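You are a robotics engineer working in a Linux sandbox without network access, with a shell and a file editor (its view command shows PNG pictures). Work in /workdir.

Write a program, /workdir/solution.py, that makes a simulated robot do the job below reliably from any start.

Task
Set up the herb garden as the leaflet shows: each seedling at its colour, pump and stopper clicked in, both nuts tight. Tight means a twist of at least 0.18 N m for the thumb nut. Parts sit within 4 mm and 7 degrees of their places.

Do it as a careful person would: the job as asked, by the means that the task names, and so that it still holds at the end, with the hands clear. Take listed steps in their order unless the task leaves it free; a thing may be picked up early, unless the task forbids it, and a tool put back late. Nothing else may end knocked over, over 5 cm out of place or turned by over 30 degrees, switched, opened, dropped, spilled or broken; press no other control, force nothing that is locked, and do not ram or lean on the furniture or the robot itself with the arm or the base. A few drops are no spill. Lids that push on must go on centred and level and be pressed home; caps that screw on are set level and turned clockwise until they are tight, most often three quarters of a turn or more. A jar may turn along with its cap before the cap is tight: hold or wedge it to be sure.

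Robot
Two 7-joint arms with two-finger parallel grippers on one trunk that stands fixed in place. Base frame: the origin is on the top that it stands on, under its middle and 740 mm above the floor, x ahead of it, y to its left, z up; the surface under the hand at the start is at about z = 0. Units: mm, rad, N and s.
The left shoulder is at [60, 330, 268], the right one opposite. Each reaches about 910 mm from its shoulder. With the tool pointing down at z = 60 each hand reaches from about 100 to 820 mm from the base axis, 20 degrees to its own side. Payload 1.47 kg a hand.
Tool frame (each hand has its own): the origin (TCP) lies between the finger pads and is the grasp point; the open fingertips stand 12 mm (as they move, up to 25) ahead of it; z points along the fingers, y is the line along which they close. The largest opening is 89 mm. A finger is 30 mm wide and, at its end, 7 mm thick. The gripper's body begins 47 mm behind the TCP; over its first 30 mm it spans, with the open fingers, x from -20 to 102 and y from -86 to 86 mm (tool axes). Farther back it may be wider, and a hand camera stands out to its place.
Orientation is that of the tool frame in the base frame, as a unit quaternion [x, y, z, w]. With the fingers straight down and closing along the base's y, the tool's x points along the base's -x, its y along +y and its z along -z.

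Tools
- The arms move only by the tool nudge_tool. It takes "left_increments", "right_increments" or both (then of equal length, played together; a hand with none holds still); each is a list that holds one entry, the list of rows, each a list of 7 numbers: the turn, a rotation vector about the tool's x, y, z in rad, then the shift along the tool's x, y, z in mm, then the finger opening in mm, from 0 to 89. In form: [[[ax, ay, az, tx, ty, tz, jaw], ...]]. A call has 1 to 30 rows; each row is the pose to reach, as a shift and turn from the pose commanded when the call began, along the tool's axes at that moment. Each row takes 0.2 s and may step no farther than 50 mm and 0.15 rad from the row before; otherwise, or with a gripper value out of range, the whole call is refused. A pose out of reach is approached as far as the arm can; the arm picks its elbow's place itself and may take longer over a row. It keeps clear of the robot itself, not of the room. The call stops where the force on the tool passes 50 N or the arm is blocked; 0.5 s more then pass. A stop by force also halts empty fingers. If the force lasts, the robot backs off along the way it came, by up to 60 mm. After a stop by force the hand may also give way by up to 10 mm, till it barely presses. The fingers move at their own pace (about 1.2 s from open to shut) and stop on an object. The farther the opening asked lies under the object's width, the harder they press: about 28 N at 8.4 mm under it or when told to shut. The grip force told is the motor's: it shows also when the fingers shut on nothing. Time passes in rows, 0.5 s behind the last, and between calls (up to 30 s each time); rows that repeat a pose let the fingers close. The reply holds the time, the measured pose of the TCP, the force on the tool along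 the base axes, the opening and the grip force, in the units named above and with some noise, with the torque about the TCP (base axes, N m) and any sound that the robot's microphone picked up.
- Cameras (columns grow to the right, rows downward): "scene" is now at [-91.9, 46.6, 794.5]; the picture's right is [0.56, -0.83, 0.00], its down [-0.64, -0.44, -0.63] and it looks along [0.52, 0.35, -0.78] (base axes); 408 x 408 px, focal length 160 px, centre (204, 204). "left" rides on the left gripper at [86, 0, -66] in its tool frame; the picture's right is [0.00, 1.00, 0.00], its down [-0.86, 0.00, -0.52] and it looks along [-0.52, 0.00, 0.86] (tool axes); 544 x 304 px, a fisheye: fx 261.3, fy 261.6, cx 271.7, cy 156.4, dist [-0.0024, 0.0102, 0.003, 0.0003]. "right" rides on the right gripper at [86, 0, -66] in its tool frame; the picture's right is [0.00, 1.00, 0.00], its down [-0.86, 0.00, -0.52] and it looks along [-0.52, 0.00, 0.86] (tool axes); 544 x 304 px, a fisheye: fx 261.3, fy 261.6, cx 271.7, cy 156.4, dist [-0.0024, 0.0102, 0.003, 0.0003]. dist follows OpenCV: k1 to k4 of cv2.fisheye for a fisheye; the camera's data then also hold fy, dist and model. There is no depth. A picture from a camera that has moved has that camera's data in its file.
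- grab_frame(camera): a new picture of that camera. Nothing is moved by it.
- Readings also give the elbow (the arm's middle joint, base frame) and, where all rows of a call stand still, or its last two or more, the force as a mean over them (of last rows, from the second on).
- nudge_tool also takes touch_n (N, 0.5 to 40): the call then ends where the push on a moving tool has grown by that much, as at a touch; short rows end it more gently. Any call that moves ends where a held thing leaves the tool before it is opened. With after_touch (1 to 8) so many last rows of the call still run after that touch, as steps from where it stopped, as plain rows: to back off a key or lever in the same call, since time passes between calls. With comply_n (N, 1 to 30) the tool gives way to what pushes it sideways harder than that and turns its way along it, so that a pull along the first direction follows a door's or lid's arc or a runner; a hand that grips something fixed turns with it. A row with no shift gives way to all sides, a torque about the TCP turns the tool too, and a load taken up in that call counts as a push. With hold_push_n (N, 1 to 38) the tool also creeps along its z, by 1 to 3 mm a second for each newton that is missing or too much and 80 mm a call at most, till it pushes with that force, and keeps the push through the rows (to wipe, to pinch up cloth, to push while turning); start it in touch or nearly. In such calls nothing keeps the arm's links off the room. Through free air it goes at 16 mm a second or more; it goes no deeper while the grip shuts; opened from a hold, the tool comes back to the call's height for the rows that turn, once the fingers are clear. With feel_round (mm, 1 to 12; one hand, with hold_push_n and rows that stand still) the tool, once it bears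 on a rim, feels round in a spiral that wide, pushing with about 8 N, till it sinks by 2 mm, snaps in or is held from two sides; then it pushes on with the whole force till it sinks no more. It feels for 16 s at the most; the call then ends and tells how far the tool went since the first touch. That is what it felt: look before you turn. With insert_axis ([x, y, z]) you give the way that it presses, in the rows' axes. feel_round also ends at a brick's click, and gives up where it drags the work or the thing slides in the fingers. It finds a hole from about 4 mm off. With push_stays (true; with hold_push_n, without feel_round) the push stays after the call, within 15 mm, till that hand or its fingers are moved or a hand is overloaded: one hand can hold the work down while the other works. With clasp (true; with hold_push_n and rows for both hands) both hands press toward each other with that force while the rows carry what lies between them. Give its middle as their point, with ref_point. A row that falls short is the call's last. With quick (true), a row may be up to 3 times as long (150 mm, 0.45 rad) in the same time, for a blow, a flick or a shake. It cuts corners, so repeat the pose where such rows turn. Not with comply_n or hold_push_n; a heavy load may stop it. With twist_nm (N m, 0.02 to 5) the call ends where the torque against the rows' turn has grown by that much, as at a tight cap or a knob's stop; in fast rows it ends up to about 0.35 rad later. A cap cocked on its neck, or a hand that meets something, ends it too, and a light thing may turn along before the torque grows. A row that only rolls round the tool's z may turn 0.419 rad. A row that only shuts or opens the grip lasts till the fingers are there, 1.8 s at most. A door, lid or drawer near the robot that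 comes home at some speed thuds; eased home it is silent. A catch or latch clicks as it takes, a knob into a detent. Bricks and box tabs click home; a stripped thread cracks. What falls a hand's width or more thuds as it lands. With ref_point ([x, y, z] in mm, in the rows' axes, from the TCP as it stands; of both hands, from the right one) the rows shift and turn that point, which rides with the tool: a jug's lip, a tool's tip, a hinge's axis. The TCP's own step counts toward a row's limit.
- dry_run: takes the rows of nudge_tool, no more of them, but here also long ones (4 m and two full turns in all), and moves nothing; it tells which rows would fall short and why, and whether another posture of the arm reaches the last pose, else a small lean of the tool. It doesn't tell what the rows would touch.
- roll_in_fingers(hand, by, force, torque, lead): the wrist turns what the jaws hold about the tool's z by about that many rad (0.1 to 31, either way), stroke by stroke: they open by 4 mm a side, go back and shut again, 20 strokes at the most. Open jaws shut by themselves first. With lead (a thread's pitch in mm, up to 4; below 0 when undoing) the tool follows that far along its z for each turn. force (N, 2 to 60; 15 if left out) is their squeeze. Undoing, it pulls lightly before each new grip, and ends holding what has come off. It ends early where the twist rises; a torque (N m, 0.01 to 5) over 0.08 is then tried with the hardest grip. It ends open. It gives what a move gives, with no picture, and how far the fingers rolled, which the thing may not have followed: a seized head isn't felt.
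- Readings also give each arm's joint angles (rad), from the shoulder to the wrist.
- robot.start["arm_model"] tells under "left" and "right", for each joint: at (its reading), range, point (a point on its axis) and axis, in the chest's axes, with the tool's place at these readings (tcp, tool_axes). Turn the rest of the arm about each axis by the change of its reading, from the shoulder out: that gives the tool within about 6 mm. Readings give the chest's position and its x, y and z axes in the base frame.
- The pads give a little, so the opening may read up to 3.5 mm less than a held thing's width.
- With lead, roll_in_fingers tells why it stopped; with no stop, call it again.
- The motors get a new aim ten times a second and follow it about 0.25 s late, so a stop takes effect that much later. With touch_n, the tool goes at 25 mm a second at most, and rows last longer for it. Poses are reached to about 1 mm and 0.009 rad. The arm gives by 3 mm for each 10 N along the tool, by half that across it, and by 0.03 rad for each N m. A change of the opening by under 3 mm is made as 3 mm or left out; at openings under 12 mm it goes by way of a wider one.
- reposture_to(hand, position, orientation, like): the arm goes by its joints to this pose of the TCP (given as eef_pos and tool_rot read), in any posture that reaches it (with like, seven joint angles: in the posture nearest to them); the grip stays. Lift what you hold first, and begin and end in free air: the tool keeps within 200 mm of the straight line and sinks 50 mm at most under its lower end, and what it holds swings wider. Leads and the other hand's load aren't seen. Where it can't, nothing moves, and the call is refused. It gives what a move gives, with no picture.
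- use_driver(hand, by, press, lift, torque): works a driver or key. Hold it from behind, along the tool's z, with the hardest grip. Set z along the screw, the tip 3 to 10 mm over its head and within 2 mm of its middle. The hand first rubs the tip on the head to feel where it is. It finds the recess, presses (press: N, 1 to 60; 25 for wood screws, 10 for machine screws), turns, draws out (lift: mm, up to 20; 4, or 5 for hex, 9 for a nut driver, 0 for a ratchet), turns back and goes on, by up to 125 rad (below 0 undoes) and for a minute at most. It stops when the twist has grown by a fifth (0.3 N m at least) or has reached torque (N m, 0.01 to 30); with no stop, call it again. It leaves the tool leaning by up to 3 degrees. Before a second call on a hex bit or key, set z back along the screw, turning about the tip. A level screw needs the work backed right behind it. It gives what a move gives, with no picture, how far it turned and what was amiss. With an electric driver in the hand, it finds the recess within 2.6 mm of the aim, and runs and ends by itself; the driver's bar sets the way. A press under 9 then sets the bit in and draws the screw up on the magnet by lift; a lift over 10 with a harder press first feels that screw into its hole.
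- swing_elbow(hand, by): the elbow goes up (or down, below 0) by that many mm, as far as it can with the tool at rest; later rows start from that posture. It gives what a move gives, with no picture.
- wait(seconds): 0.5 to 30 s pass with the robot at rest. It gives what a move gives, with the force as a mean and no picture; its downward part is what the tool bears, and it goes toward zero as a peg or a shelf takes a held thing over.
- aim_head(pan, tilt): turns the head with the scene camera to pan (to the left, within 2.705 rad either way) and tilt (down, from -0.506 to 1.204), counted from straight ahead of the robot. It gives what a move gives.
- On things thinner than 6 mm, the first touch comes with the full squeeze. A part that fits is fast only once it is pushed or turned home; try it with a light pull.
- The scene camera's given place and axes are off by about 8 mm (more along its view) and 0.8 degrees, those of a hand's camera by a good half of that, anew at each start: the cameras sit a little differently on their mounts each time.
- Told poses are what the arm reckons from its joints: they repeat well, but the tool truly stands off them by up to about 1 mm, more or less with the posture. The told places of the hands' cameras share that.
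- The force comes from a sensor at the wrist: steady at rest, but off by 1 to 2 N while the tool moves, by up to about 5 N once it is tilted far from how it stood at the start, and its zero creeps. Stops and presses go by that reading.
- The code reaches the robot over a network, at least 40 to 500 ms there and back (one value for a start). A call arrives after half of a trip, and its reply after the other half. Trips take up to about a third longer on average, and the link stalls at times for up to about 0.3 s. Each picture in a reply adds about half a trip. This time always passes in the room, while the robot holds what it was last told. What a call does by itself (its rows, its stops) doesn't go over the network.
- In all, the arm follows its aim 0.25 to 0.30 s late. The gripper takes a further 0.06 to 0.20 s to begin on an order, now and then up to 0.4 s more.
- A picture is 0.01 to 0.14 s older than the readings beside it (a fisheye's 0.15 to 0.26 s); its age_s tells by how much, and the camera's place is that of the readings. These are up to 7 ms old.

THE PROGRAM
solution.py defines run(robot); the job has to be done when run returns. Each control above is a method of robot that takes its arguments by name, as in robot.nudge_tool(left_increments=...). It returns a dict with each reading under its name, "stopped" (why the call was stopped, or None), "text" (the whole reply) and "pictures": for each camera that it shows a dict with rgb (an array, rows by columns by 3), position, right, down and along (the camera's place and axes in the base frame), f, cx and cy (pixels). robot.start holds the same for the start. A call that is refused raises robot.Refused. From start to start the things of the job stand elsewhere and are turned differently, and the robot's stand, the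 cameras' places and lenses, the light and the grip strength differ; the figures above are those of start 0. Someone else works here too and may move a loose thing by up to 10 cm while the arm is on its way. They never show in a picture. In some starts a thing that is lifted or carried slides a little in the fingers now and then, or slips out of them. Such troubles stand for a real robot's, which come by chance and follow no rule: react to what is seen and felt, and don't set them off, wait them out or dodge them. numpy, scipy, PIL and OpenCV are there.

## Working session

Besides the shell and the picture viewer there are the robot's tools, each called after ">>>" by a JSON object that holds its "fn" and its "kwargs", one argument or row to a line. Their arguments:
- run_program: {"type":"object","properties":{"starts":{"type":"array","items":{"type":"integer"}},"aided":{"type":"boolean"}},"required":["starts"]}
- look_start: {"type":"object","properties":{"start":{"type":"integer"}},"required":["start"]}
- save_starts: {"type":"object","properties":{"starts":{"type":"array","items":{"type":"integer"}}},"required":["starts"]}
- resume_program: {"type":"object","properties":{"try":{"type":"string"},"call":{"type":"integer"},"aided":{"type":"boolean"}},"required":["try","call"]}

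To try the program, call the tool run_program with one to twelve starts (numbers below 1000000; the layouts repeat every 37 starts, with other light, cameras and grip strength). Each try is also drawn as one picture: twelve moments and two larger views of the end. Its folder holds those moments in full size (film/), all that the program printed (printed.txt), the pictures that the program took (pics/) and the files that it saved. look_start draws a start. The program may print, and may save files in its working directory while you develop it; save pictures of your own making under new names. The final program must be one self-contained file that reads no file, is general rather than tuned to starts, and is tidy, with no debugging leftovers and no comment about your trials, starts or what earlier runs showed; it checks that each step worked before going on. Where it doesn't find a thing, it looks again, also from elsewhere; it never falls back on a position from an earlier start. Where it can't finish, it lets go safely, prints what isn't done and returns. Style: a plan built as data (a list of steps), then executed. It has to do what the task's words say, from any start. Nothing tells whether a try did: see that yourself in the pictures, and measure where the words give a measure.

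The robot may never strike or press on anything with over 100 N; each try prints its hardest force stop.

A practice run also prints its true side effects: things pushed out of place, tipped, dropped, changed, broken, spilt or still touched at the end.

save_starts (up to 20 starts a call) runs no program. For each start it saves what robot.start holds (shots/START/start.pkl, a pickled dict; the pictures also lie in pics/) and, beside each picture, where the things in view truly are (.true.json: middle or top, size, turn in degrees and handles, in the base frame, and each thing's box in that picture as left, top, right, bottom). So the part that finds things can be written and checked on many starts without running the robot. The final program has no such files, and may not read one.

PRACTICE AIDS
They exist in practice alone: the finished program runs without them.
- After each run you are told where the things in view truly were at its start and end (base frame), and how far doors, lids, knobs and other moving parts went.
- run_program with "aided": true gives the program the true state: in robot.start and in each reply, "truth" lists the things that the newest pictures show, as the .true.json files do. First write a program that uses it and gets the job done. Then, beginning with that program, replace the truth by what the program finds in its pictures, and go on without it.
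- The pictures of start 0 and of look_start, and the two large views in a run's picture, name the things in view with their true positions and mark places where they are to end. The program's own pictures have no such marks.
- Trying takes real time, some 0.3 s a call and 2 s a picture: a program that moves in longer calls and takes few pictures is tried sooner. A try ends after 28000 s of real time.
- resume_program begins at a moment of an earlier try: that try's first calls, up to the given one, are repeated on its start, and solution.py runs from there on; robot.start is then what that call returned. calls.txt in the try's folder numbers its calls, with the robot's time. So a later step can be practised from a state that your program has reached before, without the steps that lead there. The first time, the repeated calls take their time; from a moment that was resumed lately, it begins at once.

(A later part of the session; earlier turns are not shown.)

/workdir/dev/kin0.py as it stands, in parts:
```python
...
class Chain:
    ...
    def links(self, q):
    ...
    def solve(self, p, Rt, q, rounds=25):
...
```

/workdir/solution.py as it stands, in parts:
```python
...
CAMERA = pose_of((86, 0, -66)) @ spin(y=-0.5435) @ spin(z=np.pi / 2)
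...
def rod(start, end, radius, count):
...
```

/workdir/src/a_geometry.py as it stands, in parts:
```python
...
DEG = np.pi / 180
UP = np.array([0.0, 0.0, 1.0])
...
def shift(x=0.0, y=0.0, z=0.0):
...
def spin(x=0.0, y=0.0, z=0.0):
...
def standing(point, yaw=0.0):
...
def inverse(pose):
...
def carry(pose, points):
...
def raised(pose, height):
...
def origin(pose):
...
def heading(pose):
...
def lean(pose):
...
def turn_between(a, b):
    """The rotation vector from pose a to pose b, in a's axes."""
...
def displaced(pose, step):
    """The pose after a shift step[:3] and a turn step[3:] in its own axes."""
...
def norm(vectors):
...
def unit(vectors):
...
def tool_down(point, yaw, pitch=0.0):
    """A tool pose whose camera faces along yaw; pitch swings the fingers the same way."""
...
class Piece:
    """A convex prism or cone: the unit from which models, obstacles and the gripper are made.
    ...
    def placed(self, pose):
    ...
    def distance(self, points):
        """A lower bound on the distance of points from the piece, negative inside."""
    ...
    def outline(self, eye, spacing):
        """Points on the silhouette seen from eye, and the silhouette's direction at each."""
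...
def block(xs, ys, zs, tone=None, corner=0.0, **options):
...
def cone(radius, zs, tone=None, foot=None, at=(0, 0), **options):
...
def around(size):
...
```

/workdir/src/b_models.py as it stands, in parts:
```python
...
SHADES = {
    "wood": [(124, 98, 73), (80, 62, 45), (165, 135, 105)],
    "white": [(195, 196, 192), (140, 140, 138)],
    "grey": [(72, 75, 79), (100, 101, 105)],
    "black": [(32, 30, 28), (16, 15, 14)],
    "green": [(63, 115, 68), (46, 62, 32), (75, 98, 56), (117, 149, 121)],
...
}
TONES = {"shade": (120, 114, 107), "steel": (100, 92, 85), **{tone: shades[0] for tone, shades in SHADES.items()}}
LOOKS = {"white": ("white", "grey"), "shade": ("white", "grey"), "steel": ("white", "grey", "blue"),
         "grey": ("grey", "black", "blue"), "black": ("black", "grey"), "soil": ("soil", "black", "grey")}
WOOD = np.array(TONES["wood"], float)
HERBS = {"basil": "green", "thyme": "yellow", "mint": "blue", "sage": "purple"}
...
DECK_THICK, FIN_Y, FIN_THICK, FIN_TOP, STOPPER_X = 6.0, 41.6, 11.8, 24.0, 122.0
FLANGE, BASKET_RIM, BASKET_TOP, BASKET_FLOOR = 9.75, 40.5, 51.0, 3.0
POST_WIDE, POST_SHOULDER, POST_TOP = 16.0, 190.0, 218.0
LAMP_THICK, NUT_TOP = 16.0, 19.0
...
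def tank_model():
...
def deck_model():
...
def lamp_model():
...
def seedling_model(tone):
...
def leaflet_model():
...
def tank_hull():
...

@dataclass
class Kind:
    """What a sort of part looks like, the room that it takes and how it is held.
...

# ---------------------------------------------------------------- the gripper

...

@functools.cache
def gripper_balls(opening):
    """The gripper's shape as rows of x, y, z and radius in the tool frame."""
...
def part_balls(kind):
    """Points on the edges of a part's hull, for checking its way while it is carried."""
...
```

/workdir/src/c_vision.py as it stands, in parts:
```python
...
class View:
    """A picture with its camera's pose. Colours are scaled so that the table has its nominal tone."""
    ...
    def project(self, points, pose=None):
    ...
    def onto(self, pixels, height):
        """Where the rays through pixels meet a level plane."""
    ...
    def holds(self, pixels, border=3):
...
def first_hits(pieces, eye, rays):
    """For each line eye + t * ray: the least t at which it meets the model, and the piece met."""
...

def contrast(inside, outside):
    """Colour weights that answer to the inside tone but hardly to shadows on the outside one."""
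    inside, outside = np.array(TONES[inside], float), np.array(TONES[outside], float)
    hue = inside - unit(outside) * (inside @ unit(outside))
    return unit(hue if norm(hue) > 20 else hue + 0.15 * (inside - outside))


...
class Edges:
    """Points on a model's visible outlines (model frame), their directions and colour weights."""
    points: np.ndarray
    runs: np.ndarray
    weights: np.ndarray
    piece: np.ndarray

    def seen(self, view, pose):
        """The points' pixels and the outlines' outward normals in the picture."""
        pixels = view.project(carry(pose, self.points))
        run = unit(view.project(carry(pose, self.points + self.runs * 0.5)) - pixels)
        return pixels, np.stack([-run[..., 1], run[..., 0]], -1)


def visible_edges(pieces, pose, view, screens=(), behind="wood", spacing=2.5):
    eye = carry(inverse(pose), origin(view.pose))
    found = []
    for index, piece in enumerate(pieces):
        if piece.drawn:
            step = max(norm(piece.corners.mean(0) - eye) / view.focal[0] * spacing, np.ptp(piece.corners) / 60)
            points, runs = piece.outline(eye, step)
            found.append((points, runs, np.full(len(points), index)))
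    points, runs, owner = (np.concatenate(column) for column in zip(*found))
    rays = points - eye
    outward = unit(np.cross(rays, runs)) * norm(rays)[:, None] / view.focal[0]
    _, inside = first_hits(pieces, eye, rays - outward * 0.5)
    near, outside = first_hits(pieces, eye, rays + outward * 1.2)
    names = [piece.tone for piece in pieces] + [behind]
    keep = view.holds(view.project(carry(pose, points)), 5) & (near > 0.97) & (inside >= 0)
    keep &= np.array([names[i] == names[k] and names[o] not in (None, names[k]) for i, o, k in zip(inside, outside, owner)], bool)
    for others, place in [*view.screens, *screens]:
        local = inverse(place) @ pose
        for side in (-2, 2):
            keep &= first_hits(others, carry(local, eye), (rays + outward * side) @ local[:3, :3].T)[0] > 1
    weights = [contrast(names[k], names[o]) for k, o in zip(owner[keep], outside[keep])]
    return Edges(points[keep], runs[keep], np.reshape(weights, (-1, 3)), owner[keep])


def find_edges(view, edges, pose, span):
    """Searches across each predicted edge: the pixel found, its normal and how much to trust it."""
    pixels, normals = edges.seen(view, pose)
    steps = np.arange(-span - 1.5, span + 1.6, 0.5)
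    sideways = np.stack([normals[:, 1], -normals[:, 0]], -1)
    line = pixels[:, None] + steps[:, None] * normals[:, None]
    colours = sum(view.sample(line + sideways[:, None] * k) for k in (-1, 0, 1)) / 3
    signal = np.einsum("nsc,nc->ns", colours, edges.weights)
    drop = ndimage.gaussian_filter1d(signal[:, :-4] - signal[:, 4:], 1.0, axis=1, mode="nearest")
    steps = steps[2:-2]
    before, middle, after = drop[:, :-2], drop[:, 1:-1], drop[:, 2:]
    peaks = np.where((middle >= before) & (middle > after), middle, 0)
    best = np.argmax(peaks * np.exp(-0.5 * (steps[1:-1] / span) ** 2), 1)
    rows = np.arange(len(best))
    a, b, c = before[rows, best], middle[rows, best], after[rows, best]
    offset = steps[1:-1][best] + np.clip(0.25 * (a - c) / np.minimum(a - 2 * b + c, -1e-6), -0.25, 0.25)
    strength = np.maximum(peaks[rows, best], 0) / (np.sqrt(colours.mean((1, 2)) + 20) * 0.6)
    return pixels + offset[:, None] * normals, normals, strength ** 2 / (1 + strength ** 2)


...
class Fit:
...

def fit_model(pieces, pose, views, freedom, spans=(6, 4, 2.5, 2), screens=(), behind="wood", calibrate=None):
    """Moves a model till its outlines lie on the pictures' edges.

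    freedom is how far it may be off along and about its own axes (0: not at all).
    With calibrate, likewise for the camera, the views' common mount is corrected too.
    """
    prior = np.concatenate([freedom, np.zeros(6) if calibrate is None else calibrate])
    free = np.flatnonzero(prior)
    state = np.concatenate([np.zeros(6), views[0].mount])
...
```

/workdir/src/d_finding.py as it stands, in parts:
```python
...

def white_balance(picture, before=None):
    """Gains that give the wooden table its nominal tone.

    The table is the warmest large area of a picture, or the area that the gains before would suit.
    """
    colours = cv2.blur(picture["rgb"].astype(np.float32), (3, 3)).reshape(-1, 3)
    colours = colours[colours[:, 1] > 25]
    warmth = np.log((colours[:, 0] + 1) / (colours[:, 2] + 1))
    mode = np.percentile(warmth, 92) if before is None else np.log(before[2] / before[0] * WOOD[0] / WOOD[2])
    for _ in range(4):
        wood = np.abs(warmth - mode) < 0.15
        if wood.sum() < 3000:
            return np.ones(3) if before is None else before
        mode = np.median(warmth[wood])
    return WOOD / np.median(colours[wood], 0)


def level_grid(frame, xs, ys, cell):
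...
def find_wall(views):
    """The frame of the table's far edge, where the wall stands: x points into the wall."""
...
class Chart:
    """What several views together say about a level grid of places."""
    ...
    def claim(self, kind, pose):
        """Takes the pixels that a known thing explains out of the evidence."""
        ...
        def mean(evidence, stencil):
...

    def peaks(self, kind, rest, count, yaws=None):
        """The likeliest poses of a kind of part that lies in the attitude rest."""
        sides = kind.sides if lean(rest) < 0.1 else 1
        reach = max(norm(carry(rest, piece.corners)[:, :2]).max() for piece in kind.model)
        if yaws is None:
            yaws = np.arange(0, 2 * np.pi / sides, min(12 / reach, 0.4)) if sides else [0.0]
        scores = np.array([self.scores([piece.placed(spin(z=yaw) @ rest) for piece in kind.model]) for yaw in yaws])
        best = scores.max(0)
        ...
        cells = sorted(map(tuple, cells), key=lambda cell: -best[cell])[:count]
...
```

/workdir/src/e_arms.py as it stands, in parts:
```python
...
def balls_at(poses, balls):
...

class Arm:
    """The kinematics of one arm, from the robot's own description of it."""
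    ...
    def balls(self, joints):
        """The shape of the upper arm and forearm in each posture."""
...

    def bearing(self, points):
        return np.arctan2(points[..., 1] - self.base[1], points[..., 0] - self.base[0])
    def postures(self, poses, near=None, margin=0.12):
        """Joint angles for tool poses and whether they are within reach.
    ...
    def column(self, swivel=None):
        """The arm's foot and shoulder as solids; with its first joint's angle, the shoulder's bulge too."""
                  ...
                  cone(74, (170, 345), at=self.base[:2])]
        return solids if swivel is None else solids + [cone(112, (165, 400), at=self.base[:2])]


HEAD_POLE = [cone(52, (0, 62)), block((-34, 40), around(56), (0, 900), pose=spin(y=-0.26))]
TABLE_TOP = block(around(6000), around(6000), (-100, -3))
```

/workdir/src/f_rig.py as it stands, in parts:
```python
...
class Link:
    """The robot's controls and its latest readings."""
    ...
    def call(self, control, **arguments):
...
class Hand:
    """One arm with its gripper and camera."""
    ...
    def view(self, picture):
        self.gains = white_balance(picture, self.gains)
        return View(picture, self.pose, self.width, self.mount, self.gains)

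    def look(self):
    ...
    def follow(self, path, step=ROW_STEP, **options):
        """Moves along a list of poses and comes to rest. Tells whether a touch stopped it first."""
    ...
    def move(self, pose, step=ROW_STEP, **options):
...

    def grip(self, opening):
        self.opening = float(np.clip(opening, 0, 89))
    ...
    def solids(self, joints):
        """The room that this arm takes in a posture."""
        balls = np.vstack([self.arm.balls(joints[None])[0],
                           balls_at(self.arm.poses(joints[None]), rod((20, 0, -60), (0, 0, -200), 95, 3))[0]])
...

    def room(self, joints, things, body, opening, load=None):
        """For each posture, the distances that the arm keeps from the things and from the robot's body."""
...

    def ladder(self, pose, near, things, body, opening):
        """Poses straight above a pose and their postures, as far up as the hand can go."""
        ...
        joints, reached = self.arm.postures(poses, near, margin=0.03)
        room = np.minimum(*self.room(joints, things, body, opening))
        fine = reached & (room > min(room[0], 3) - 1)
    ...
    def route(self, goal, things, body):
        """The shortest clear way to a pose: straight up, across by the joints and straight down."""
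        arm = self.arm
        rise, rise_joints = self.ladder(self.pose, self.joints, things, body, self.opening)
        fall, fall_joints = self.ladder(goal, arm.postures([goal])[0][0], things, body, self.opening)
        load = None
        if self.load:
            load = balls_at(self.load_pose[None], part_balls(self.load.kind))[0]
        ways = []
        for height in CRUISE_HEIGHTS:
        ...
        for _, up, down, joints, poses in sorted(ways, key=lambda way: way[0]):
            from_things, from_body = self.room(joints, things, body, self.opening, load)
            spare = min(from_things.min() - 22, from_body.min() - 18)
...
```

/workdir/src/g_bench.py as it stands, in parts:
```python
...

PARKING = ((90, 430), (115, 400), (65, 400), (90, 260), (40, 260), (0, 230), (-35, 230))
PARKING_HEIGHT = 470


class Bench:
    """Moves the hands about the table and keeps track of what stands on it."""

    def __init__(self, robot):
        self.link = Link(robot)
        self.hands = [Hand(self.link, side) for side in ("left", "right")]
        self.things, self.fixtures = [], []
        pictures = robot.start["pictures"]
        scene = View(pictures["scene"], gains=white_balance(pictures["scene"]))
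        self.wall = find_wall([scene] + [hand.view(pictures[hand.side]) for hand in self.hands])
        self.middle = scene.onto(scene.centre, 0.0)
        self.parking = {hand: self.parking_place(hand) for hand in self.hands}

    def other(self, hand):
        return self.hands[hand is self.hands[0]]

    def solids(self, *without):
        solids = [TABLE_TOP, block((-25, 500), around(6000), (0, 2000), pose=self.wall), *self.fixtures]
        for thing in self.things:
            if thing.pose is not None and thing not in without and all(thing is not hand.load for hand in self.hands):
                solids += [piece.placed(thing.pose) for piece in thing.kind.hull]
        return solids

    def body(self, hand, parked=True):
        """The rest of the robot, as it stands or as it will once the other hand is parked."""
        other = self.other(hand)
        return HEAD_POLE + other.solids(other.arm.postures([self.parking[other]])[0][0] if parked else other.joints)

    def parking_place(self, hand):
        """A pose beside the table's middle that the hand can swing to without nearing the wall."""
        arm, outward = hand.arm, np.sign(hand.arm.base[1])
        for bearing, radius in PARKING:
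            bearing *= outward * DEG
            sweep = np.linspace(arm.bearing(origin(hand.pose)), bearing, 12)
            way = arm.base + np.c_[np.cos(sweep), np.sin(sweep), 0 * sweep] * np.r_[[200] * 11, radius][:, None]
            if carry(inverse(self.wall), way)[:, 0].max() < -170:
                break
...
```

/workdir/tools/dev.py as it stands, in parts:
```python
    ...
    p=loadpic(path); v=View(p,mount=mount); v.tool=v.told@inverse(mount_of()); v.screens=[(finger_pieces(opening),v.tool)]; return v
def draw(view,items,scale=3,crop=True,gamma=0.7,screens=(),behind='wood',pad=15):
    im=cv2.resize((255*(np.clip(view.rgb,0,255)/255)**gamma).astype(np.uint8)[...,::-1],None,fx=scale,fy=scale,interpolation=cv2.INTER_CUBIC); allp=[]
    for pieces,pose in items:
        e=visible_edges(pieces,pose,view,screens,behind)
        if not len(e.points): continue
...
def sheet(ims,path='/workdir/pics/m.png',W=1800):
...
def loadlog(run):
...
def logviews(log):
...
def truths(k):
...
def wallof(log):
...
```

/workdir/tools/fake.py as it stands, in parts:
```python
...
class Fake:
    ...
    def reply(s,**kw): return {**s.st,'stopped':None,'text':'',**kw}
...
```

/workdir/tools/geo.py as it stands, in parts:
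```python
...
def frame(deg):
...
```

```bash
cd /workdir && python3 - <<'E'
s=open('src/c_vision.py').read()
a=s.index('def visible_edges('); b=s.index('def find_edges(')
s=s[:a]+'''def visible_edges(pieces, pose, view, others=(), spacing=2.5):
    """The outlines of a model that a view shows against another tone. others holds (pieces, pose) of things around."""
    eye = carry(inverse(pose), origin(view.pose))
    found = []
    for index, piece in enumerate(pieces):
        if piece.drawn:
            step = max(norm(piece.corners.mean(0) - eye) / view.focal[0] * spacing, np.ptp(piece.corners, axis=0).max() / 70)
            points, runs = piece.outline(eye, step)
            found.append((points, runs, np.full(len(points), index)))
    points, runs, owner = (np.concatenate(column) for column in zip(*found))
    keep = view.holds(view.project(carry(pose, points)), 5)
    points, runs, owner = points[keep], runs[keep], owner[keep]
    rays = points - eye
    outward = unit(np.cross(rays, runs)) * norm(rays)[:, None] / view.focal[0]
    names = np.array([piece.tone for piece in pieces] + ["wood"], object)
    depth, outside = first_hits(pieces, eye, rays + outward * 1.2)
    inside = first_hits(pieces, eye, rays - outward * 0.5)[1]
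    keep, behind = (depth > 0.97) & (inside >= 0) & (names[inside] == names[owner]), names[outside]
    for other, place in [*view.screens, *others]:
        if other is not pieces:
            local = inverse(place) @ pose
            for side in (-2, 2):
                reach, met = first_hits(other, carry(local, eye), (rays + outward * side) @ local[:3, :3].T)
                keep &= reach > 0.985
            nearer = reach < depth
            depth[nearer], behind[nearer] = reach[nearer], [other[index].tone for index in met[nearer]]
    keep &= np.array([tone not in (None, own) for tone, own in zip(behind, names[owner])], bool)
    weights = [contrast(own, tone) for own, tone in zip(names[owner[keep]], behind[keep])]
    return Edges(points[keep], runs[keep], np.reshape(weights, (-1, 3)))


'''+s[b:]
s=s.replace("    weights: np.ndarray\n    piece: np.ndarray\n","    weights: np.ndarray\n").replace("def contrast(","@functools.cache\ndef contrast(")
a=s.index('def fit_model(')
s=s[:a]+'''def fit_model(pieces, pose, views, freedom, spans=(6, 4, 2.5, 2), others=(), about=None, calibrate=None):
    """Moves a model till its outlines lie on the pictures' edges, searching the spans in pixels in turn.

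    freedom is how far it may be off along and about the axes of the frame about (0: not at all).
    With calibrate, likewise for the camera, the views' common mount is corrected too.
    """
    prior = np.concatenate([freedom, np.zeros(6) if calibrate is None else calibrate])
    free = np.flatnonzero(prior)
    state = np.concatenate([np.zeros(6), views[0].mount])
    about = pose if about is None else about
    offset = inverse(about) @ pose
    for span in spans:
        pose = displaced(about, state) @ offset
        matches = []
        for view in views:
            edges = visible_edges(pieces, pose, view, others)
            if len(edges.points):
                matches.append((view, edges.points, *find_edges(view, edges, pose, span)))
        if sum(len(match[1]) for match in matches) < 8:
            return Fit(pose, 0.0, 0, np.array(freedom, float))
        trust = np.concatenate([match[4] for match in matches])

        def misses(values):
            moved = displaced(about, values) @ offset
            return np.concatenate([
                np.sum((view.project(carry(moved, points), None if calibrate is None else displaced(view.told, values[6:]))
                        - found) * normals, 1) for view, points, found, normals, _ in matches])

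        miss = misses(state)
        slopes = np.stack([(misses(state + np.eye(12)[k] * prior[k] * 0.01) - miss) * 100 for k in free], 1)
        step = np.zeros(len(free))
        for width in np.geomspace(span, max(span / 4, 0.6), 6):
            weight = trust / (1 + ((miss + slopes @ step) / width) ** 2) ** 2
            information = slopes.T @ (slopes * weight[:, None]) + np.eye(len(free))
            step = -np.linalg.solve(information, slopes.T @ (weight * miss) + state[free] / prior[free])
        state[free] += step * prior[free]
        miss = miss + slopes @ step
        if calibrate is not None:
            views[0].mount[:] = state[6:]
    spread = np.zeros(12)
    spread[free] = np.sqrt(np.diag(np.linalg.inv(information))) * prior[free]
    return Fit(displaced(about, state) @ offset, float(np.mean(trust * np.exp(-0.5 * miss ** 2))), len(miss), spread[:6])
'''
open('src/c_vision.py','w').write(s)

s=open('src/b_models.py').read()
a=s.index('@dataclass\nclass Kind'); b=s.index('# ---------------------------------------------------------------- the gripper')
s=s[:a]+'''@dataclass(eq=False)
class Kind:
    """What a sort of part looks like, the room that it takes and how it is held.

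    sides counts the turns about z that look alike; 0 stands for round. It is looked for upright on a
    support, or fallen over by one of the tilts. The fingers close along its y on a width about
    y = across, with their tips at one of the heights holds and at one of the slides along x.
    """
    model: list
    hull: list
    count: int = 1
    sides: int = 0
    support: float = 0.0
    tilts: tuple = ()
    width: float = 0.0
    across: float = 0.0
    holds: tuple = ()
    slides: tuple = (0,)
    squeeze: float = 10.0

    def __post_init__(self):
        self.corners = np.vstack([piece.corners for piece in self.hull])
        self.height = self.corners[:, 2].max()
        self.reach = norm(self.corners[:, :2]).max()
        self.turns = np.array([spin(z=2 * np.pi * k / (self.sides or 24)) for k in range(self.sides or 24)])

    def fallen(self, tilt):
        """Its pose when it has tipped over and lies on the table at the origin."""
        pose = spin(y=-tilt * DEG) @ shift(z=-self.height / 2)
        return raised(pose, -carry(pose, self.corners)[:, 2].min())


KINDS = {
    "lamp": Kind(lamp_model(), [block(around(360), around(46), (0, LAMP_THICK))],
                 sides=2, support=12, width=46, holds=(2.5, 6, 9), slides=(0, -25, 25)),
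    "deck": Kind(deck_model(), [block(around(290), around(106), (0, DECK_THICK)),
                                block(around(140), np.add(FIN_Y, around(FIN_THICK)), (0, FIN_TOP))],
                 sides=1, support=12, width=FIN_THICK, across=FIN_Y, holds=(14,), slides=(0, -15, 15, -30, 30, -45, 45)),
    "tank": Kind(tank_model(), tank_hull(), sides=1),
    "carton": Kind([*(block(around(126), around(388), (z, z + 1), tone, drawn=False) for z, tone in ((0, "white"), (152, "green"))),
                    block(around(126), around(388), (0, 153), "green")], [block(around(140), around(410), (0, 160))], sides=2),
    "leaflet": Kind(leaflet_model(), [Piece([(-5, 0), (200, 0), (157, 266), (145, 266)], *around(434), pose=spin(x=np.pi / 2))],
                    sides=1),
    "stopper": Kind([cone(13, (FLANGE, 12), "red"), block(around(21.75), around(6.75), (12, 26), "red"),
                     cone(8, (0, FLANGE), "red", foot=6)], [cone(13, (0, 12)), block(around(22), around(7), (12, 26))],
                    sides=2, width=6.75, holds=(13.5,)),
    **{herb: Kind(seedling_model(tone), [cone(17, (0, 64.5), foot=13), cone(15, (64.5, 86))],
                  support=2, width=32.5, holds=(51.5,), squeeze=3) for herb, tone in reversed(HERBS.items())},
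    "basket": Kind([cone(23.6, (BASKET_RIM, BASKET_TOP), "black"), cone(19.5, (0, BASKET_RIM), "black", foot=14)],
                   [cone(23.6, (BASKET_RIM, BASKET_TOP)), cone(20, (0, BASKET_RIM), foot=14)],
                   count=4, width=47.2, holds=(41.5,), squeeze=4),
    "pump": Kind([cone(17, (0, 36), "black"), cone(4.75, (36, 46), "green")], [cone(17, (0, 36)), cone(5, (36, 46))],
                 tilts=(90,), width=34, holds=(12, 6, 18)),
    "nut": Kind([cone(13.4, (0, NUT_TOP), "green")], [cone(14, (0, NUT_TOP))], count=2, width=27, holds=(4,)),
    "post": Kind([block(around(POST_WIDE), around(POST_WIDE), (POST_SHOULDER - 0.5, POST_SHOULDER), "steel"),
                  block(around(POST_WIDE), around(POST_WIDE), (0, POST_SHOULDER - 0.5), "steel"),
                  cone(3, (POST_SHOULDER, POST_TOP), "steel", drawn=False)],
                 [block(around(POST_WIDE), around(POST_WIDE), (0, POST_SHOULDER)), cone(3, (POST_SHOULDER, POST_TOP))],
                 count=2, sides=4, support=6, width=POST_WIDE, holds=(158, 168)),
}


@dataclass(eq=False)
class Thing:
    """One part or fixture. Once it is fitted to a base, seat is its pose in that base's frame."""
    name: str
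    pose: np.ndarray = None
    base: "Thing" = None
    seat: np.ndarray = None

    @property
    def kind(self):
        return KINDS[self.name]

    @property
    def middle(self):
        return carry(self.pose, (0, 0, self.kind.height / 2))


'''+s[b:]
open('src/b_models.py','w').write(s)
s=open('tools/dev.py').read()
s=s.replace("screens=(),behind='wood',pad","others=(),pad").replace("view,screens,behind)","view,others)")
open('tools/dev.py','w').write(s)
E
ls runs/006_start3 runs/008_start3 runs/011_start3 | tr '\n' ' '
```

```text
runs/006_start3: calls.txt film film.png pics printed.txt solution.py v_bask_1.json v_bask_1.png v_bask_2.json v_bask_2.png v_deck_1.json v_deck_1.png v_deck_2.json v_deck_2.png v_deck_3.json v_deck_3.png v_deck_4.json v_deck_4.png v_deck_5.json v_deck_5.png v_lamp_a.json v_lamp_a.png v_lamp_all.json v_lamp_all.png v_lamp_b.json v_lamp_b.png v_lamp_b2.json v_lamp_b2.png v_mint_1.json v_mint_1.png v_nut_1.json v_nut_1.png v_nut_2.json v_nut_2.png v_post_1.json v_post_1.png v_post_2.json v_post_2.png v_post_3.json v_post_3.png v_pump_1.json v_pump_1.png v_pump_2.json v_pump_2.png v_pump_3.json v_pump_3.png v_rack_1.json v_rack_1.png v_rack_2.json v_rack_2.png v_sage_1.json v_sage_1.png v_sage_2.json v_sage_2.png v_stop_1.json v_stop_1.png v_tank_a.json v_tank_a.png v_tank_a2.json v_tank_a2.png v_tank_a3.json v_tank_a3.png v_tank_all.json v_tank_all.png v_tank_b.json v_tank_b.png v_tank_b2.json v_tank_b2.png v_tank_b3.json v_tank_b3.png  runs/008_start3: calls.txt film film.png pics printed.txt solution.py v_p0.json v_p0.png v_p1.json v_p1.png v_p10.json v_p10.png v_p11.json v_p11.png v_p12.json v_p12.png v_p2.json v_p2.png v_p3.json v_p3.png v_p4.json v_p4.png v_p5.json v_p5.png v_p6.json v_p6.png v_p7.json v_p7.png v_p8.json v_p8.png v_p9.json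 v_p9.png  runs/011_start3: calls.txt film film.png pics printed.txt solution.py v_b00.json v_b00.png v_b01.json v_b01.png v_b02.json v_b02.png v_b03.json v_b03.png v_b10.json v_b10.png v_b11.json v_b11.png v_b12.json v_b12.png v_b13.json v_b13.png v_b20.json v_b20.png v_b21.json v_b21.png v_b22.json v_b22.png v_b23.json v_b23.png v_d0.json v_d0.png v_d1.json v_d1.png v_d2.json v_d2.png v_d3.json v_d3.png v_d4.json v_d4.png v_d5.json v_d5.png v_d6.json v_d6.png v_h00.json v_h00.png v_h01.json v_h01.png v_h02.json v_h02.png v_h03.json v_h03.png v_h10.json v_h10.png v_h11.json v_h11.png v_h12.json v_h12.png v_h13.json v_h13.png v_h20.json v_h20.png v_h21.json v_h21.png v_h22.json v_h22.png v_h23.json v_h23.png v_s0.json v_s0.png v_s1.json v_s1.png v_s2.json v_s2.png v_s3.json v_s3.png v_s4.json v_s4.png 
```

```bash
cd /workdir && cat > /tmp/b.py <<'E'
exec(open('tools/dev.py').read())
f=lambda n:(255*(cv2.imread(f'runs/006_start3/v_{n}.png')/255)**.75).astype(np.uint8)
sheet([f(n) for n in('post_1','post_2','post_3','nut_1','lamp_a','tank_a2')],W=1640)
E
python3 /tmp/b.py
```

```text
(no output)
```

View /workdir/pics/m.png

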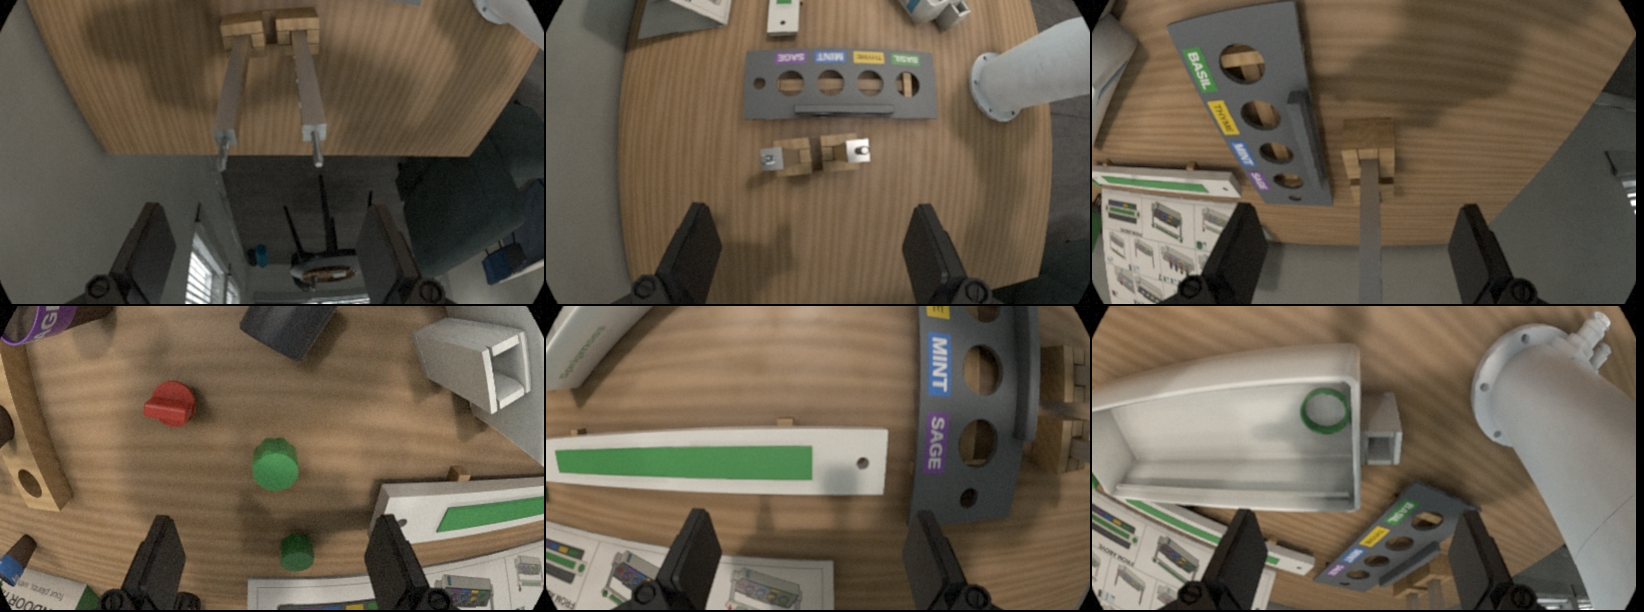

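```bash
cd /workdir && python3 - <<'E'
s=open('src/b_models.py').read()
s=s.replace('''TONES = {"shade": (120, 114, 107), "steel": (100, 92, 85), **{tone: shades[0] for tone, shades in SHADES.items()}}''',
'''TONES = {"shade": (120, 114, 107), "steel": (120, 120, 124), "mirror": (90, 76, 60),
         **{tone: shades[0] for tone, shades in SHADES.items()}}''')
s=s.replace('''(0, POST_SHOULDER - 0.5), "steel")''','''(0, POST_SHOULDER - 0.5), "mirror")''')
s=s.replace('''    support: float = 0.0
''','''    support: float = 0.0
    play: tuple = (0.0, 0.0)
''').replace('''It is looked for upright on a
    support, or fallen over by one of the tilts. The fingers close along its y on a width about
    y = across, with their tips at one of the heights holds and at one of the slides along x.''','''It is looked for upright on a
    support, with some play in height and lean, or fallen over by one of the tilts. The fingers close along
    its y on a width about y = across, with their tips at one of the heights holds and slides along x.''')
s=s.replace("sides=2, support=12, width=46","sides=2, support=12, play=(10, 0.15), width=46").replace("sides=1, support=12, width=FIN_THICK, across=FIN_Y, holds=(14,), slides","sides=1, support=12, play=(10, 0.1), width=FIN_THICK, across=FIN_Y, holds=(14,),\n                 slides").replace("support=2, width=32.5","support=2, play=(1, 0), width=32.5").replace("support=6, width=POST_WIDE","support=6, play=(0, 0.02), width=POST_WIDE")
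open('src/b_models.py','w').write(s)

s=open('src/d_finding.py').read()
a=s.index('    def peaks')
s=s[:a]+'''    def peaks(self, kind, rest, yaws=None):
        """Likely poses of a kind of part that lies in the attitude rest, each with its score."""
        if yaws is None:
            yaws = headings(kind, rest, min(12 / kind.reach, 0.4))
        scores = np.array([self.scores([piece.placed(spin(z=yaw) @ rest) for piece in kind.model]) for yaw in yaws])
        best, turns = scores.max(0), heading(self.frame) + yaws[scores.argmax(0)]
        tops = (best == ndimage.maximum_filter(best, int(max(kind.reach, 30) / self.cell))) & (best > 0.04)
        return [(score, standing(point, yaw) @ rest) for score, point, yaw in zip(best[tops], self.grid[tops], turns[tops])]


def headings(kind, pose, step):
    """Turns about the vertical that give all the different looks of a part in a pose."""
    sides = kind.sides if lean(pose) < 0.5 else 1
    return np.arange(0, 2 * np.pi / sides, step) if sides else np.zeros(1)


def measure(thing, views, slack, others=(), calibrate=None, turned=False):
    """Fits a resting thing to the views, starting up to slack mm off and, if turned, at any heading."""
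    kind, middle = thing.kind, thing.middle
    rise, tilt = kind.play if thing.base is None and lean(thing.pose) < 0.5 else (0, 0)
    yaws = headings(kind, thing.pose, np.pi / 6 if kind.reach < 40 else np.pi)
    twist = min(slack / kind.reach, 0.3) if kind.sides or len(yaws) > 1 else 0
    pixels = max(views[0].focal[0] * slack / min(norm(middle - origin(view.pose)) for view in views), 3)
    spans = [*np.geomspace(pixels, 2, 2 + int(2 * np.log(pixels))), 2]
    fits = [fit_model(kind.model, standing(middle, yaw) @ shift(*-middle) @ thing.pose, views,
                      np.array([slack, slack, rise, tilt, tilt, twist]), spans, others, standing(middle), calibrate)
            for yaw in (yaws if turned else [0])]
    return max(fits, key=lambda fit: fit.quality)


def search(chart, things, barred):
    """Gives poses to the things that have none, as far as the chart shows them. Returns their scores."""
    known = [thing for thing in things if thing.pose is not None]
    for thing in known:
        chart.claim(thing.kind, thing.pose)
    scores = {}
    for name, kind in KINDS.items():
        missing = [thing for thing in things if thing.name == name and thing.pose is None]
        if not missing:
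            continue
        yaws = np.arange(-12, 13, 2) * DEG if name in BY_THE_WALL else None
        found = [peak for rest in [shift(z=kind.support), *map(kind.fallen, kind.tilts)] for peak in chart.peaks(kind, rest, yaws)]
        for score, pose in sorted(found, key=lambda peak: -peak[0]):
            foot = carry(pose, (0, 0, kind.height / 2)) * (1, 1, 0) + UP
            taken = barred + [piece.placed(shift(z=-thing.pose[2, 3]) @ thing.pose) for thing in known for piece in thing.kind.hull]
            if name in BY_THE_WALL:
                fits_in = abs(carry(inverse(chart.frame), origin(pose))[0] + BY_THE_WALL[name]) < 70
            else:
                fits_in = score > 0.08 and all(solid.distance(foot) > 8 for solid in taken)
            if fits_in and missing:
                thing = missing.pop()
                thing.pose, scores[thing] = pose, score
                thing.pose = measure(thing, chart.views, 25 if name in BY_THE_WALL else 12 if kind.reach > 40 else 6).pose
                chart.claim(kind, thing.pose)
                known.append(thing)
    return scores
'''
s=s.replace('def white_balance(','BY_THE_WALL = {"leaflet": 225, "carton": 100}\n\n\ndef white_balance(')
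open('src/d_finding.py','w').write(s)
E
cat > /tmp/a.py <<'E'
exec(open('tools/dev.py').read())
import time
for run in('0','6','17','23','34','35'):
    log=loadlog('013_start'+run); vs=logviews(log); T=truths(int(run)); W,mid=wallof(log); yc=carry(inverse(W),mid)[1]
    t0=time.time(); C=Chart(vs,W,(-830,-50),(yc-750,yc+750),4.); line=''
    things=[Thing(n) for n,k in KINDS.items() for _ in range(k.count)]
    sc=search(C,things,[cone(80,(0,50),at=(60,y)) for y in(330,-330)]+HEAD_POLE)
    for th in things:
        line+=' '+th.name+':'
        if th.pose is None: line+='MISSING'; continue
        tt=[(norm(origin(Q)-origin(th.pose)),turn_between(th.pose,Q)) for b,Q,t in T if b==th.name]; line+=f'{sc[th]:.2f}'
        if tt: d,a=min(tt,key=lambda x:x[0]); line+=f'*{d:.0f}'+(f'/{norm(a)/DEG:.0f}' if th.kind.sides or th.name=='pump' else '')
        else: line+=str((carry(inverse(W),origin(th.pose))[:2]-(0,yc)).round().astype(int))
    print(run,round(time.time()-t0,1),line)
E
python3 /tmp/a.py
```

```text
Traceback (most recent call last):
  File "/tmp/a.py", line 7, in <module>
    sc=search(C,things,[cone(80,(0,50),at=(60,y)) for y in(330,-330)]+HEAD_POLE)
  File "/workdir/src/d_finding.py", line 160, in search
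    chart.claim(kind, thing.pose)
    ~~~~~~~~~~~^^^^^^^^^^^^^^^^^^
  File "/workdir/src/d_finding.py", line 59, in claim
    claimed |= covered & view.showing(tone)
                         ~~~~~~~~~~~~^^^^^^
  File "/workdir/src/c_vision.py", line 82, in showing
    return np.isin(self.tones, [list(SHADES).index(look) for look in LOOKS.get(tone, [tone])])
                                ~~~~~~~~~~~~~~~~~~^^^^^^
ValueError: 'mirror' is not in list
```

```bash
cd /workdir && sed -i 's/"grey": ("grey", "black", "blue"),/"mirror": ("grey",), "grey": ("grey", "black", "blue"),/' src/b_models.py && python3 /tmp/a.py
```

```text
0 7.4  lamp:0.78*8/180 deck:0.53*5/2 tank:0.40*4/0 carton:0.23[ -95 -515] leaflet:0.22[-221   56] stopper:0.88[-471  -31] sage:0.36*6 mint:0.40*4 thyme:0.49*5 basil:0.60*3 basket:0.30*2 basket:0.47*4 basket:0.78*5 basket:0.79*2 pump:0.79*2/6 nut:0.90*6 nut:0.90*9 post:0.72*4/67 post:0.72*3/94
6 7.6  lamp:0.52*6/179 deck:0.40*10/2 tank:0.40*7/0 carton:0.08[ -68 -670] leaflet:0.16[-207  -32] stopper:0.91[-330 -365] sage:0.52*5 mint:0.65*5 thyme:0.30*3 basil:0.63*4 basket:0.75*4 basket:0.76*2 basket:0.81*5 basket:0.86*6 pump:0.79*7/1 nut:0.90*3 nut:0.91*4 post:0.49*1082/110 post:0.64*6/90
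17 7.5  lamp:0.40*9/180 deck:0.47*11/0 tank:0.25*4/1 carton:0.28[ -94 -436] leaflet:0.22[-233  254] stopper:0.61[-417   13] sage:0.45*3 mint:0.28*5 thyme:0.19*2 basil:0.58*4 basket:0.45*8 basket:0.55*8 basket:0.67*5 basket:0.73*5 pump:0.51*12/2 nut:0.77*2 nut:0.82*3 post:0.28*1070/73 post:0.33*1/79
23 7.7  lamp:0.51*7/19 deck:0.51*6/5 tank:0.13*4/1 carton:0.13[-106 -582] leaflet:0.16[-227   30] stopper:0.88[-492 -159] sage:0.31*6 mint:0.31*6 thyme:0.41*4 basil:0.68*7 basket:0.68*3 basket:0.73*6 basket:0.76*8 basket:0.79*6 pump:0.59*7/8 nut:0.79*4 nut:0.80*4 post:0.43*1131/139 post:0.49*7/140
34 7.6  lamp:0.55*5/179 deck:0.55*8/0 tank:0.51*5/0 carton:0.05[ -58 -375] leaflet:0.26[-223  156] stopper:0.53[-511  -91] sage:0.24*7 mint:0.54*3 thyme:0.31*14 basil:0.45*6 basket:0.50*5 basket:0.50*4 basket:0.65*5 basket:0.71*5 pump:0.45*13/4 nut:0.69*7 nut:0.70*5 post:0.68*7/76 post:0.73*10/86
35 7.6  lamp:0.45*8/180 deck:0.65*2/6 tank:0.28*4/0 carton:0.27[-110 -484] leaflet:0.37[-214  221] stopper:0.87*5/157 sage:0.41*5 mint:0.62*4 thyme:0.48*4 basil:0.63*3 basket:0.58*3 basket:0.74*5 basket:0.75*5 basket:0.80*4 pump:0.75*4/1 nut:0.90*5 nut:0.92*5 post:0.88*5/179 post:0.88*60/180
```

```bash
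cd /workdir && python3 - <<'E'
s=open('src/d_finding.py').read()
s=s.replace('def search(chart, things, barred):\n    """Gives poses to the things that have none, as far as the chart shows them. Returns their scores."""','''def search(chart, things, barred, trust):
    """Gives poses to the things that have none, as far as the chart shows them, and returns their scores.

    Nothing is looked for in the barred solids; trust weighs the places that are left.
    """''').replace("key=lambda peak: -peak[0])","key=lambda peak: -peak[0] * trust(origin(peak[1])))")
open('src/d_finding.py','w').write(s)

s=open('src/f_rig.py').read()
s=s.replace('''        return View(picture, self.pose, self.width, self.mount, self.gains)
''','''        view = View(picture, self.pose, self.width, self.mount, self.gains)
        if self.load:
            view.screens.append((self.load.kind.model, self.pose @ self.load_pose))
        return view
''')
s=s.replace('''    def grip(self, opening):''','''    def settle(self, pose):
        """Moves to a pose nearby and makes good what the arm fell short of it."""
        for _ in range(3):
            self.move(pose)
            if norm(origin(self.pose) - origin(pose)) < 0.4:
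                break

    def grip(self, opening):''')
s=s.replace('''    def ladder(self, pose, near, things, body, opening):''','''    def ladder(self, pose, near, things, body, opening, load):''').replace("room = np.minimum(*self.room(joints, things, body, opening))","room = np.minimum(*self.room(joints, things, body, opening, load))")
s=s.replace('''        rise, rise_joints = self.ladder(self.pose, self.joints, things, body, self.opening)
        fall, fall_joints = self.ladder(goal, arm.postures([goal])[0][0], things, body, self.opening)
        load = None
        if self.load:
            load = balls_at(self.load_pose[None], part_balls(self.load.kind))[0]
''','''        opening = self.width
        load = balls_at(self.load_pose[None], part_balls(self.load.kind))[0] if self.load else None
        rise, rise_joints = self.ladder(self.pose, self.joints, things, body, opening, load)
        fall, fall_joints = self.ladder(goal, arm.postures([goal])[0][0], things, body, opening, load)
''').replace("self.room(joints, things, body, self.opening, load)","self.room(joints, things, body, opening, load)")
open('src/f_rig.py','w').write(s)

s=open('src/e_arms.py').read()
s=s.replace("cone(112, (165, 400)","cone(120, (165, 400)")
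s=s.replace("HEAD_POLE = [cone(52, (0, 62)), block((-34, 40), around(56), (0, 900), pose=spin(y=-0.26))]","HEAD_POLE = [cone(52, (0, 62)), block((-34, 40), around(56), (0, 900), pose=spin(y=-0.26))]")
open('src/e_arms.py','w').write(s)

s=open('src/g_bench.py').read()
a=s.index('PARKING = '); 
s=s[:a]+'''PARKING = ((90, 430), (115, 400), (65, 400), (90, 260), (40, 260), (0, 230), (-35, 230))
PARKING_HEIGHT = 470
TALLEST = 270
MOUNT_PLAY = np.array([4, 4, 7, 0.008, 0.008, 0.008])


class Bench:
    """Moves the hands about the table and keeps track of what stands on it."""

    def __init__(self, robot):
        self.link = Link(robot)
        self.hands = [Hand(self.link, side) for side in ("left", "right")]
        self.things = [Thing(name) for name, kind in KINDS.items() for _ in range(kind.count)]
        pictures = robot.start["pictures"]
        scene = View(pictures["scene"], gains=white_balance(pictures["scene"]))
        self.wall = find_wall([scene] + [hand.view(pictures[hand.side]) for hand in self.hands])
        self.middle = carry(inverse(self.wall), scene.onto(scene.centre, 0.0))[1]
        self.area = (-840, -40), (self.middle - 720, self.middle + 800)
        self.unexplored = [block(around(6000), around(6000), (0, TALLEST))]
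        self.doubts = []
        self.parking = {hand: self.parking_place(hand) for hand in self.hands}

    def named(self, name):
        return [thing for thing in self.things if thing.name == name]

    def other(self, hand):
        return self.hands[hand is self.hands[0]]

    def resting(self, *without):
        carried = [hand.load for hand in self.hands]
        return [thing for thing in self.things if thing.pose is not None and thing not in (*without, *carried)]

    def solids(self, *without):
        return [TABLE_TOP, block((-25, 500), around(6000), (0, 2000), pose=self.wall), *self.unexplored,
                *(piece.placed(thing.pose) for thing in self.resting(*without) for piece in thing.kind.hull)]

    def scenery(self, point, *without):
        """The things that may stand before or behind a point in a close picture."""
        return [(thing.kind.model, thing.pose) for thing in self.resting(*without)
                if norm(thing.middle[:2] - point[:2]) < thing.kind.reach + 200]

    def update(self, thing, pose):
        """Notes where a thing is, and with it everything that is fitted to it."""
        thing.pose = pose
        if thing.base:
            thing.seat = inverse(thing.base.pose) @ pose
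        for rider in self.things:
            if rider.base is thing:
                self.update(rider, pose @ rider.seat)

    def body(self, hand, parked=True):
        """The rest of the robot, as it stands or as it will once the other hand is parked."""
        other = self.other(hand)
        return HEAD_POLE + other.solids(other.arm.postures([self.parking[other]])[0][0] if parked else other.joints)

    def parking_place(self, hand):
        """A pose beside the table's middle that the hand can swing to without nearing the wall."""
        arm, outward = hand.arm, np.sign(hand.arm.base[1])
        for bearing, radius in PARKING:
            bearing *= outward * DEG
            sweep = np.linspace(arm.bearing(origin(hand.pose)), bearing, 12)
            way = arm.base + np.c_[np.cos(sweep), np.sin(sweep), 0 * sweep] * np.r_[[200] * 11, radius][:, None]
            if carry(inverse(self.wall), way)[:, 0].max() < -170:
                break
        return tool_down(way[-1] + PARKING_HEIGHT * UP, bearing + np.pi)

    def park(self, hand):
        if norm(origin(hand.pose) - origin(self.parking[hand])) > 10:
            hand.follow(hand.route(self.parking[hand], self.solids(), self.body(hand, parked=False)))

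    def travel(self, hand, goal):
        """Brings a hand to a pose by a clear way, with the other hand parked."""
        self.park(self.other(hand))
        hand.follow(hand.route(goal, self.solids(), self.body(hand)))
        if abs(hand.joints[2]) > 0.4:
            self.link.call("swing_elbow", hand=hand.side, by=300)
        if norm(origin(hand.pose) - origin(goal)) > 2:
            hand.move(goal)

    def sight(self, camera, points, solids=()):
        """How well a hand's camera in a pose would show each of the points, from 0 to 1."""
        local = carry(inverse(camera), points)
        distance = norm(local)
        across, down = (unit(local[:, :2]) * np.arccos(local[:, 2:] / distance[:, None])).T
        seen = (np.abs(across) < 0.9) & (np.abs(down) < 0.52) & ((down < 0.1) | (np.abs(across) < 0.25))
        if solids:
            seen[seen] = first_hits(solids, origin(camera), points[seen] - origin(camera))[0] > 1
        return seen * np.minimum(520 / distance, 1) ** 2

    def blinds(self, hand, joints):
        """What may stand between a hand's camera and the table."""
        upright = [piece.placed(thing.pose) for thing in self.resting() if thing.name in BY_THE_WALL for piece in thing.kind.hull]
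        return upright + HEAD_POLE + self.other(hand).arm.column() + hand.arm.column() + hand.arm.links(joints)

    def vantage(self, hands, points, weights, aims, distance, used=()):
        """The hand and the clear pose that show most of the weighted points, unlike the views used so far."""
        turns = np.array([tool_down((0, 0, 0), yaw * DEG, pitch * DEG) for pitch in (31, 15, 0) for yaw in range(0, 360, 20)])
        offsets = -distance * (turns @ CAMERA)[:, :3, 2] - (turns @ CAMERA)[:, :3, 3]
        poses = np.array([shift(*(aim + offset)) @ turn for aim in aims for offset, turn in zip(offsets, turns)])
        choices = []
        for hand in hands:
            near = poses[norm(poses[:, :2, 3] - hand.arm.base[:2]) < 760]
            if not len(near):
                continue
            joints, reached = hand.arm.postures(near, margin=0.25)
            for pose, posture in zip(near[reached], joints[reached]):
                novelty = min([2, *(norm(turn_between(view.tool, pose)) + norm(origin(view.tool) - origin(pose)) / 300 for view in used)])
                appeal = novelty / (1 + 0.05 * np.abs(posture - hand.joints).max() + 0.1 * abs(posture[4]))
                choices.append((appeal * self.sight(pose @ CAMERA, points) @ weights, appeal, hand, pose, posture))
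        best, most, solids, bodies = None, 0, self.solids(), {hand: self.body(hand) for hand in hands}
        for hope, appeal, hand, pose, posture in sorted(choices, key=lambda choice: -choice[0])[:300]:
            if hope > most and min(hand.room(posture[None], solids, bodies[hand], 89))[0] > 30:
                gain = appeal * self.sight(pose @ CAMERA, points, self.blinds(hand, posture)) @ weights
                if gain > most:
                    best, most = (hand, pose), gain
        return best

    def views_of(self, hand, thing, distances):
        """Pictures of a thing from different sides, as many as the hand can get."""
        points, views = carry(thing.pose, thing.kind.corners), []
        aims = [carry(thing.pose, (share * thing.kind.reach, 0, thing.kind.height)) for share in (0, -0.5, 0.5)]
        for distance in distances:
            if choice := self.vantage([hand], points, np.ones(len(points)), aims, distance, views):
                self.travel(*choice)
                views.append(hand.look())
        return views

    def survey(self, focus=None):
        """Looks over the table, first round a focus if there is one, till the things without a pose are found."""
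        lost = [thing for thing in self.things if thing.pose is None]
        points, aims = (level_grid(self.wall, *self.area, cell).reshape(-1, 3) for cell in (50, 190))
        barred = HEAD_POLE + [solid for hand in self.hands for solid in hand.arm.column()]
        unseen, views, before = np.ones(len(points)), [], []
        if focus is not None:
            aims = np.vstack([aims, focus * (1, 1, 0)])

        def trust(point):
            aside = abs(carry(inverse(self.wall), point)[1] - self.middle - 100) if focus is None else 2 * norm(point - focus)
            return 0.4 ** sum(norm((point - doubt)[:2]) < 25 for doubt in self.doubts) / (1 + (aside / 700) ** 4)

        for radius, looks in zip((110, 200, 400, 1000, 2000), (6 if focus is None else 2, 3, 3, 4, 4)):
            wanted = 1 if focus is None else np.exp(-0.5 * (norm(points - focus) / radius) ** 2)
            for _ in range(looks):
                hand, pose = self.vantage(self.hands, points, unseen * wanted, aims, 520 if focus is None else 420, views)
                self.travel(hand, pose)
                views.append(hand.look())
                unseen *= 1 - 0.7 * self.sight(pose @ CAMERA, points, self.blinds(hand, hand.joints))
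            for thing in lost:
                thing.pose = None
            scores = search(Chart(views, self.wall, *self.area, 4.0), self.things, barred, trust)
            doubtful = [thing for thing, score in scores.items() if score < 0.6
                        and not any(name == thing.name and norm(thing.middle - place) < 25 for name, place in before)]
            if len(scores) == len(lost) and not doubtful:
                break
            before = [(thing.name, thing.middle) for thing in scores]
            points = np.vstack([points, *(carry(thing.pose, (0, 0, thing.kind.height)) for thing in doubtful)])
            unseen = np.append(unseen, [25 * (0.7 - scores[thing]) for thing in doubtful])
        self.unexplored = []
        return views

    def calibrate(self, hand, far_views):
        """Finds how a hand's camera sits on its mount, from several views of one thing."""
        for thing in [*self.named("tank"), *self.named("deck"), *self.named("lamp"), *self.named("basket")]:
            if norm(thing.middle - hand.arm.base) < 640:
                views = self.views_of(hand, thing, (300, 220, 220, 300))
                if len(views) >= 3:
                    views += [view for view in far_views if view.mount is hand.mount]
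                    others = self.scenery(thing.middle, thing)
                    thing.pose = measure(thing, views, 10, others, turned=True).pose
                    fit = measure(thing, views, 8, others, MOUNT_PLAY)
                    if fit.quality > 0.4:
                        self.update(thing, fit.pose)
                        return
                    hand.mount[:] = 0
'''
open('src/g_bench.py','w').write(s)
s=open('src/e_arms.py').read()
s=s.replace('''    def bearing(self''','''    def links(self, joints):
        """The same shape in one posture, as solids."""
        return ball_solids(self.balls(joints[None])[0])

    def bearing(self''').replace('''class Arm:''','''def ball_solids(balls):
    return [cone(radius, (z - radius, z + radius), at=(x, y)) for x, y, z, radius in balls]


class Arm:''')
open('src/e_arms.py','w').write(s)
s=open('src/f_rig.py').read()
a=s.index("        balls = np.vstack([self.arm.balls(joints[None])[0],"); b=s.index("    def room(")
s=s[:a]+'''        gripper = balls_at(self.arm.poses(joints[None]), rod((20, 0, -60), (0, 0, -200), 95, 3))[0]
        return self.arm.column(joints[0]) + self.arm.links(joints) + ball_solids(gripper)

'''+s[b:]
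open('src/f_rig.py','w').write(s)
E
cat > dev/exp4.py <<'E'
import time
def run(robot):
    t=time.process_time(); b=Bench(robot); views=b.survey()
    print('survey',len(views),b.link.readings['time_s'],round(time.process_time()-t))
    for h in b.hands:
        b.calibrate(h,views); print(h.side,h.mount*[1,1,1,57,57,57],b.link.readings['time_s'],round(time.process_time()-t))
    _pickle.dump([(t.name,t.pose) for t in b.things],open('things.pkl','wb'))
    print([t.name for t in b.things if t.pose is None])
E
python3 tools/build.py dev/exp4.py dev/record.py
cat > /tmp/a.py <<'E'
exec(open('tools/dev.py').read()); exec(open('tools/fake.py').read())
import time
def search(chart,things,barred,trust):
    T=truths(K); sc={}
    for th in things:
        for i,(b,P,t) in enumerate(T):
            if b==th.name: th.pose=P; T.pop(i); break
        sc[th]=1
        if th.pose is None: th.pose=shift(3000,0,0)
    return sc
def measure(thing,*a,**k): return Fit(thing.pose,1,1,0)
for K in(0,6,33,34):
    t=time.time(); b=Bench(Fake(K)); vs=b.survey(); print(K,round(time.time()-t),b.link.readings['time_s'],[(origin(v.tool).round()) for v in vs])
    for h in b.hands: b.calibrate(h,vs); print(round(time.time()-t),b.link.readings['time_s'],b.link.calls)
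E
cat >> tools/fake.py <<'E'
    def swing_elbow(s,hand,by): return s.reply()
E
python3 /tmp/a.py
```

```text
Traceback (most recent call last):
  File "/tmp/a.py", line 13, in <module>
    t=time.time(); b=Bench(Fake(K)); vs=b.survey(); print(K,round(time.time()-t),b.link.readings['time_s'],[(origin(v.tool).round()) for v in vs])
                                        ~~~~~~~~^^
  File "/workdir/src/g_bench.py", line 146, in survey
    hand, pose = self.vantage(self.hands, points, unseen * wanted, aims, 520 if focus is None else 420, views)
    ^^^^^^^^^^
TypeError: cannot unpack non-iterable NoneType object
```

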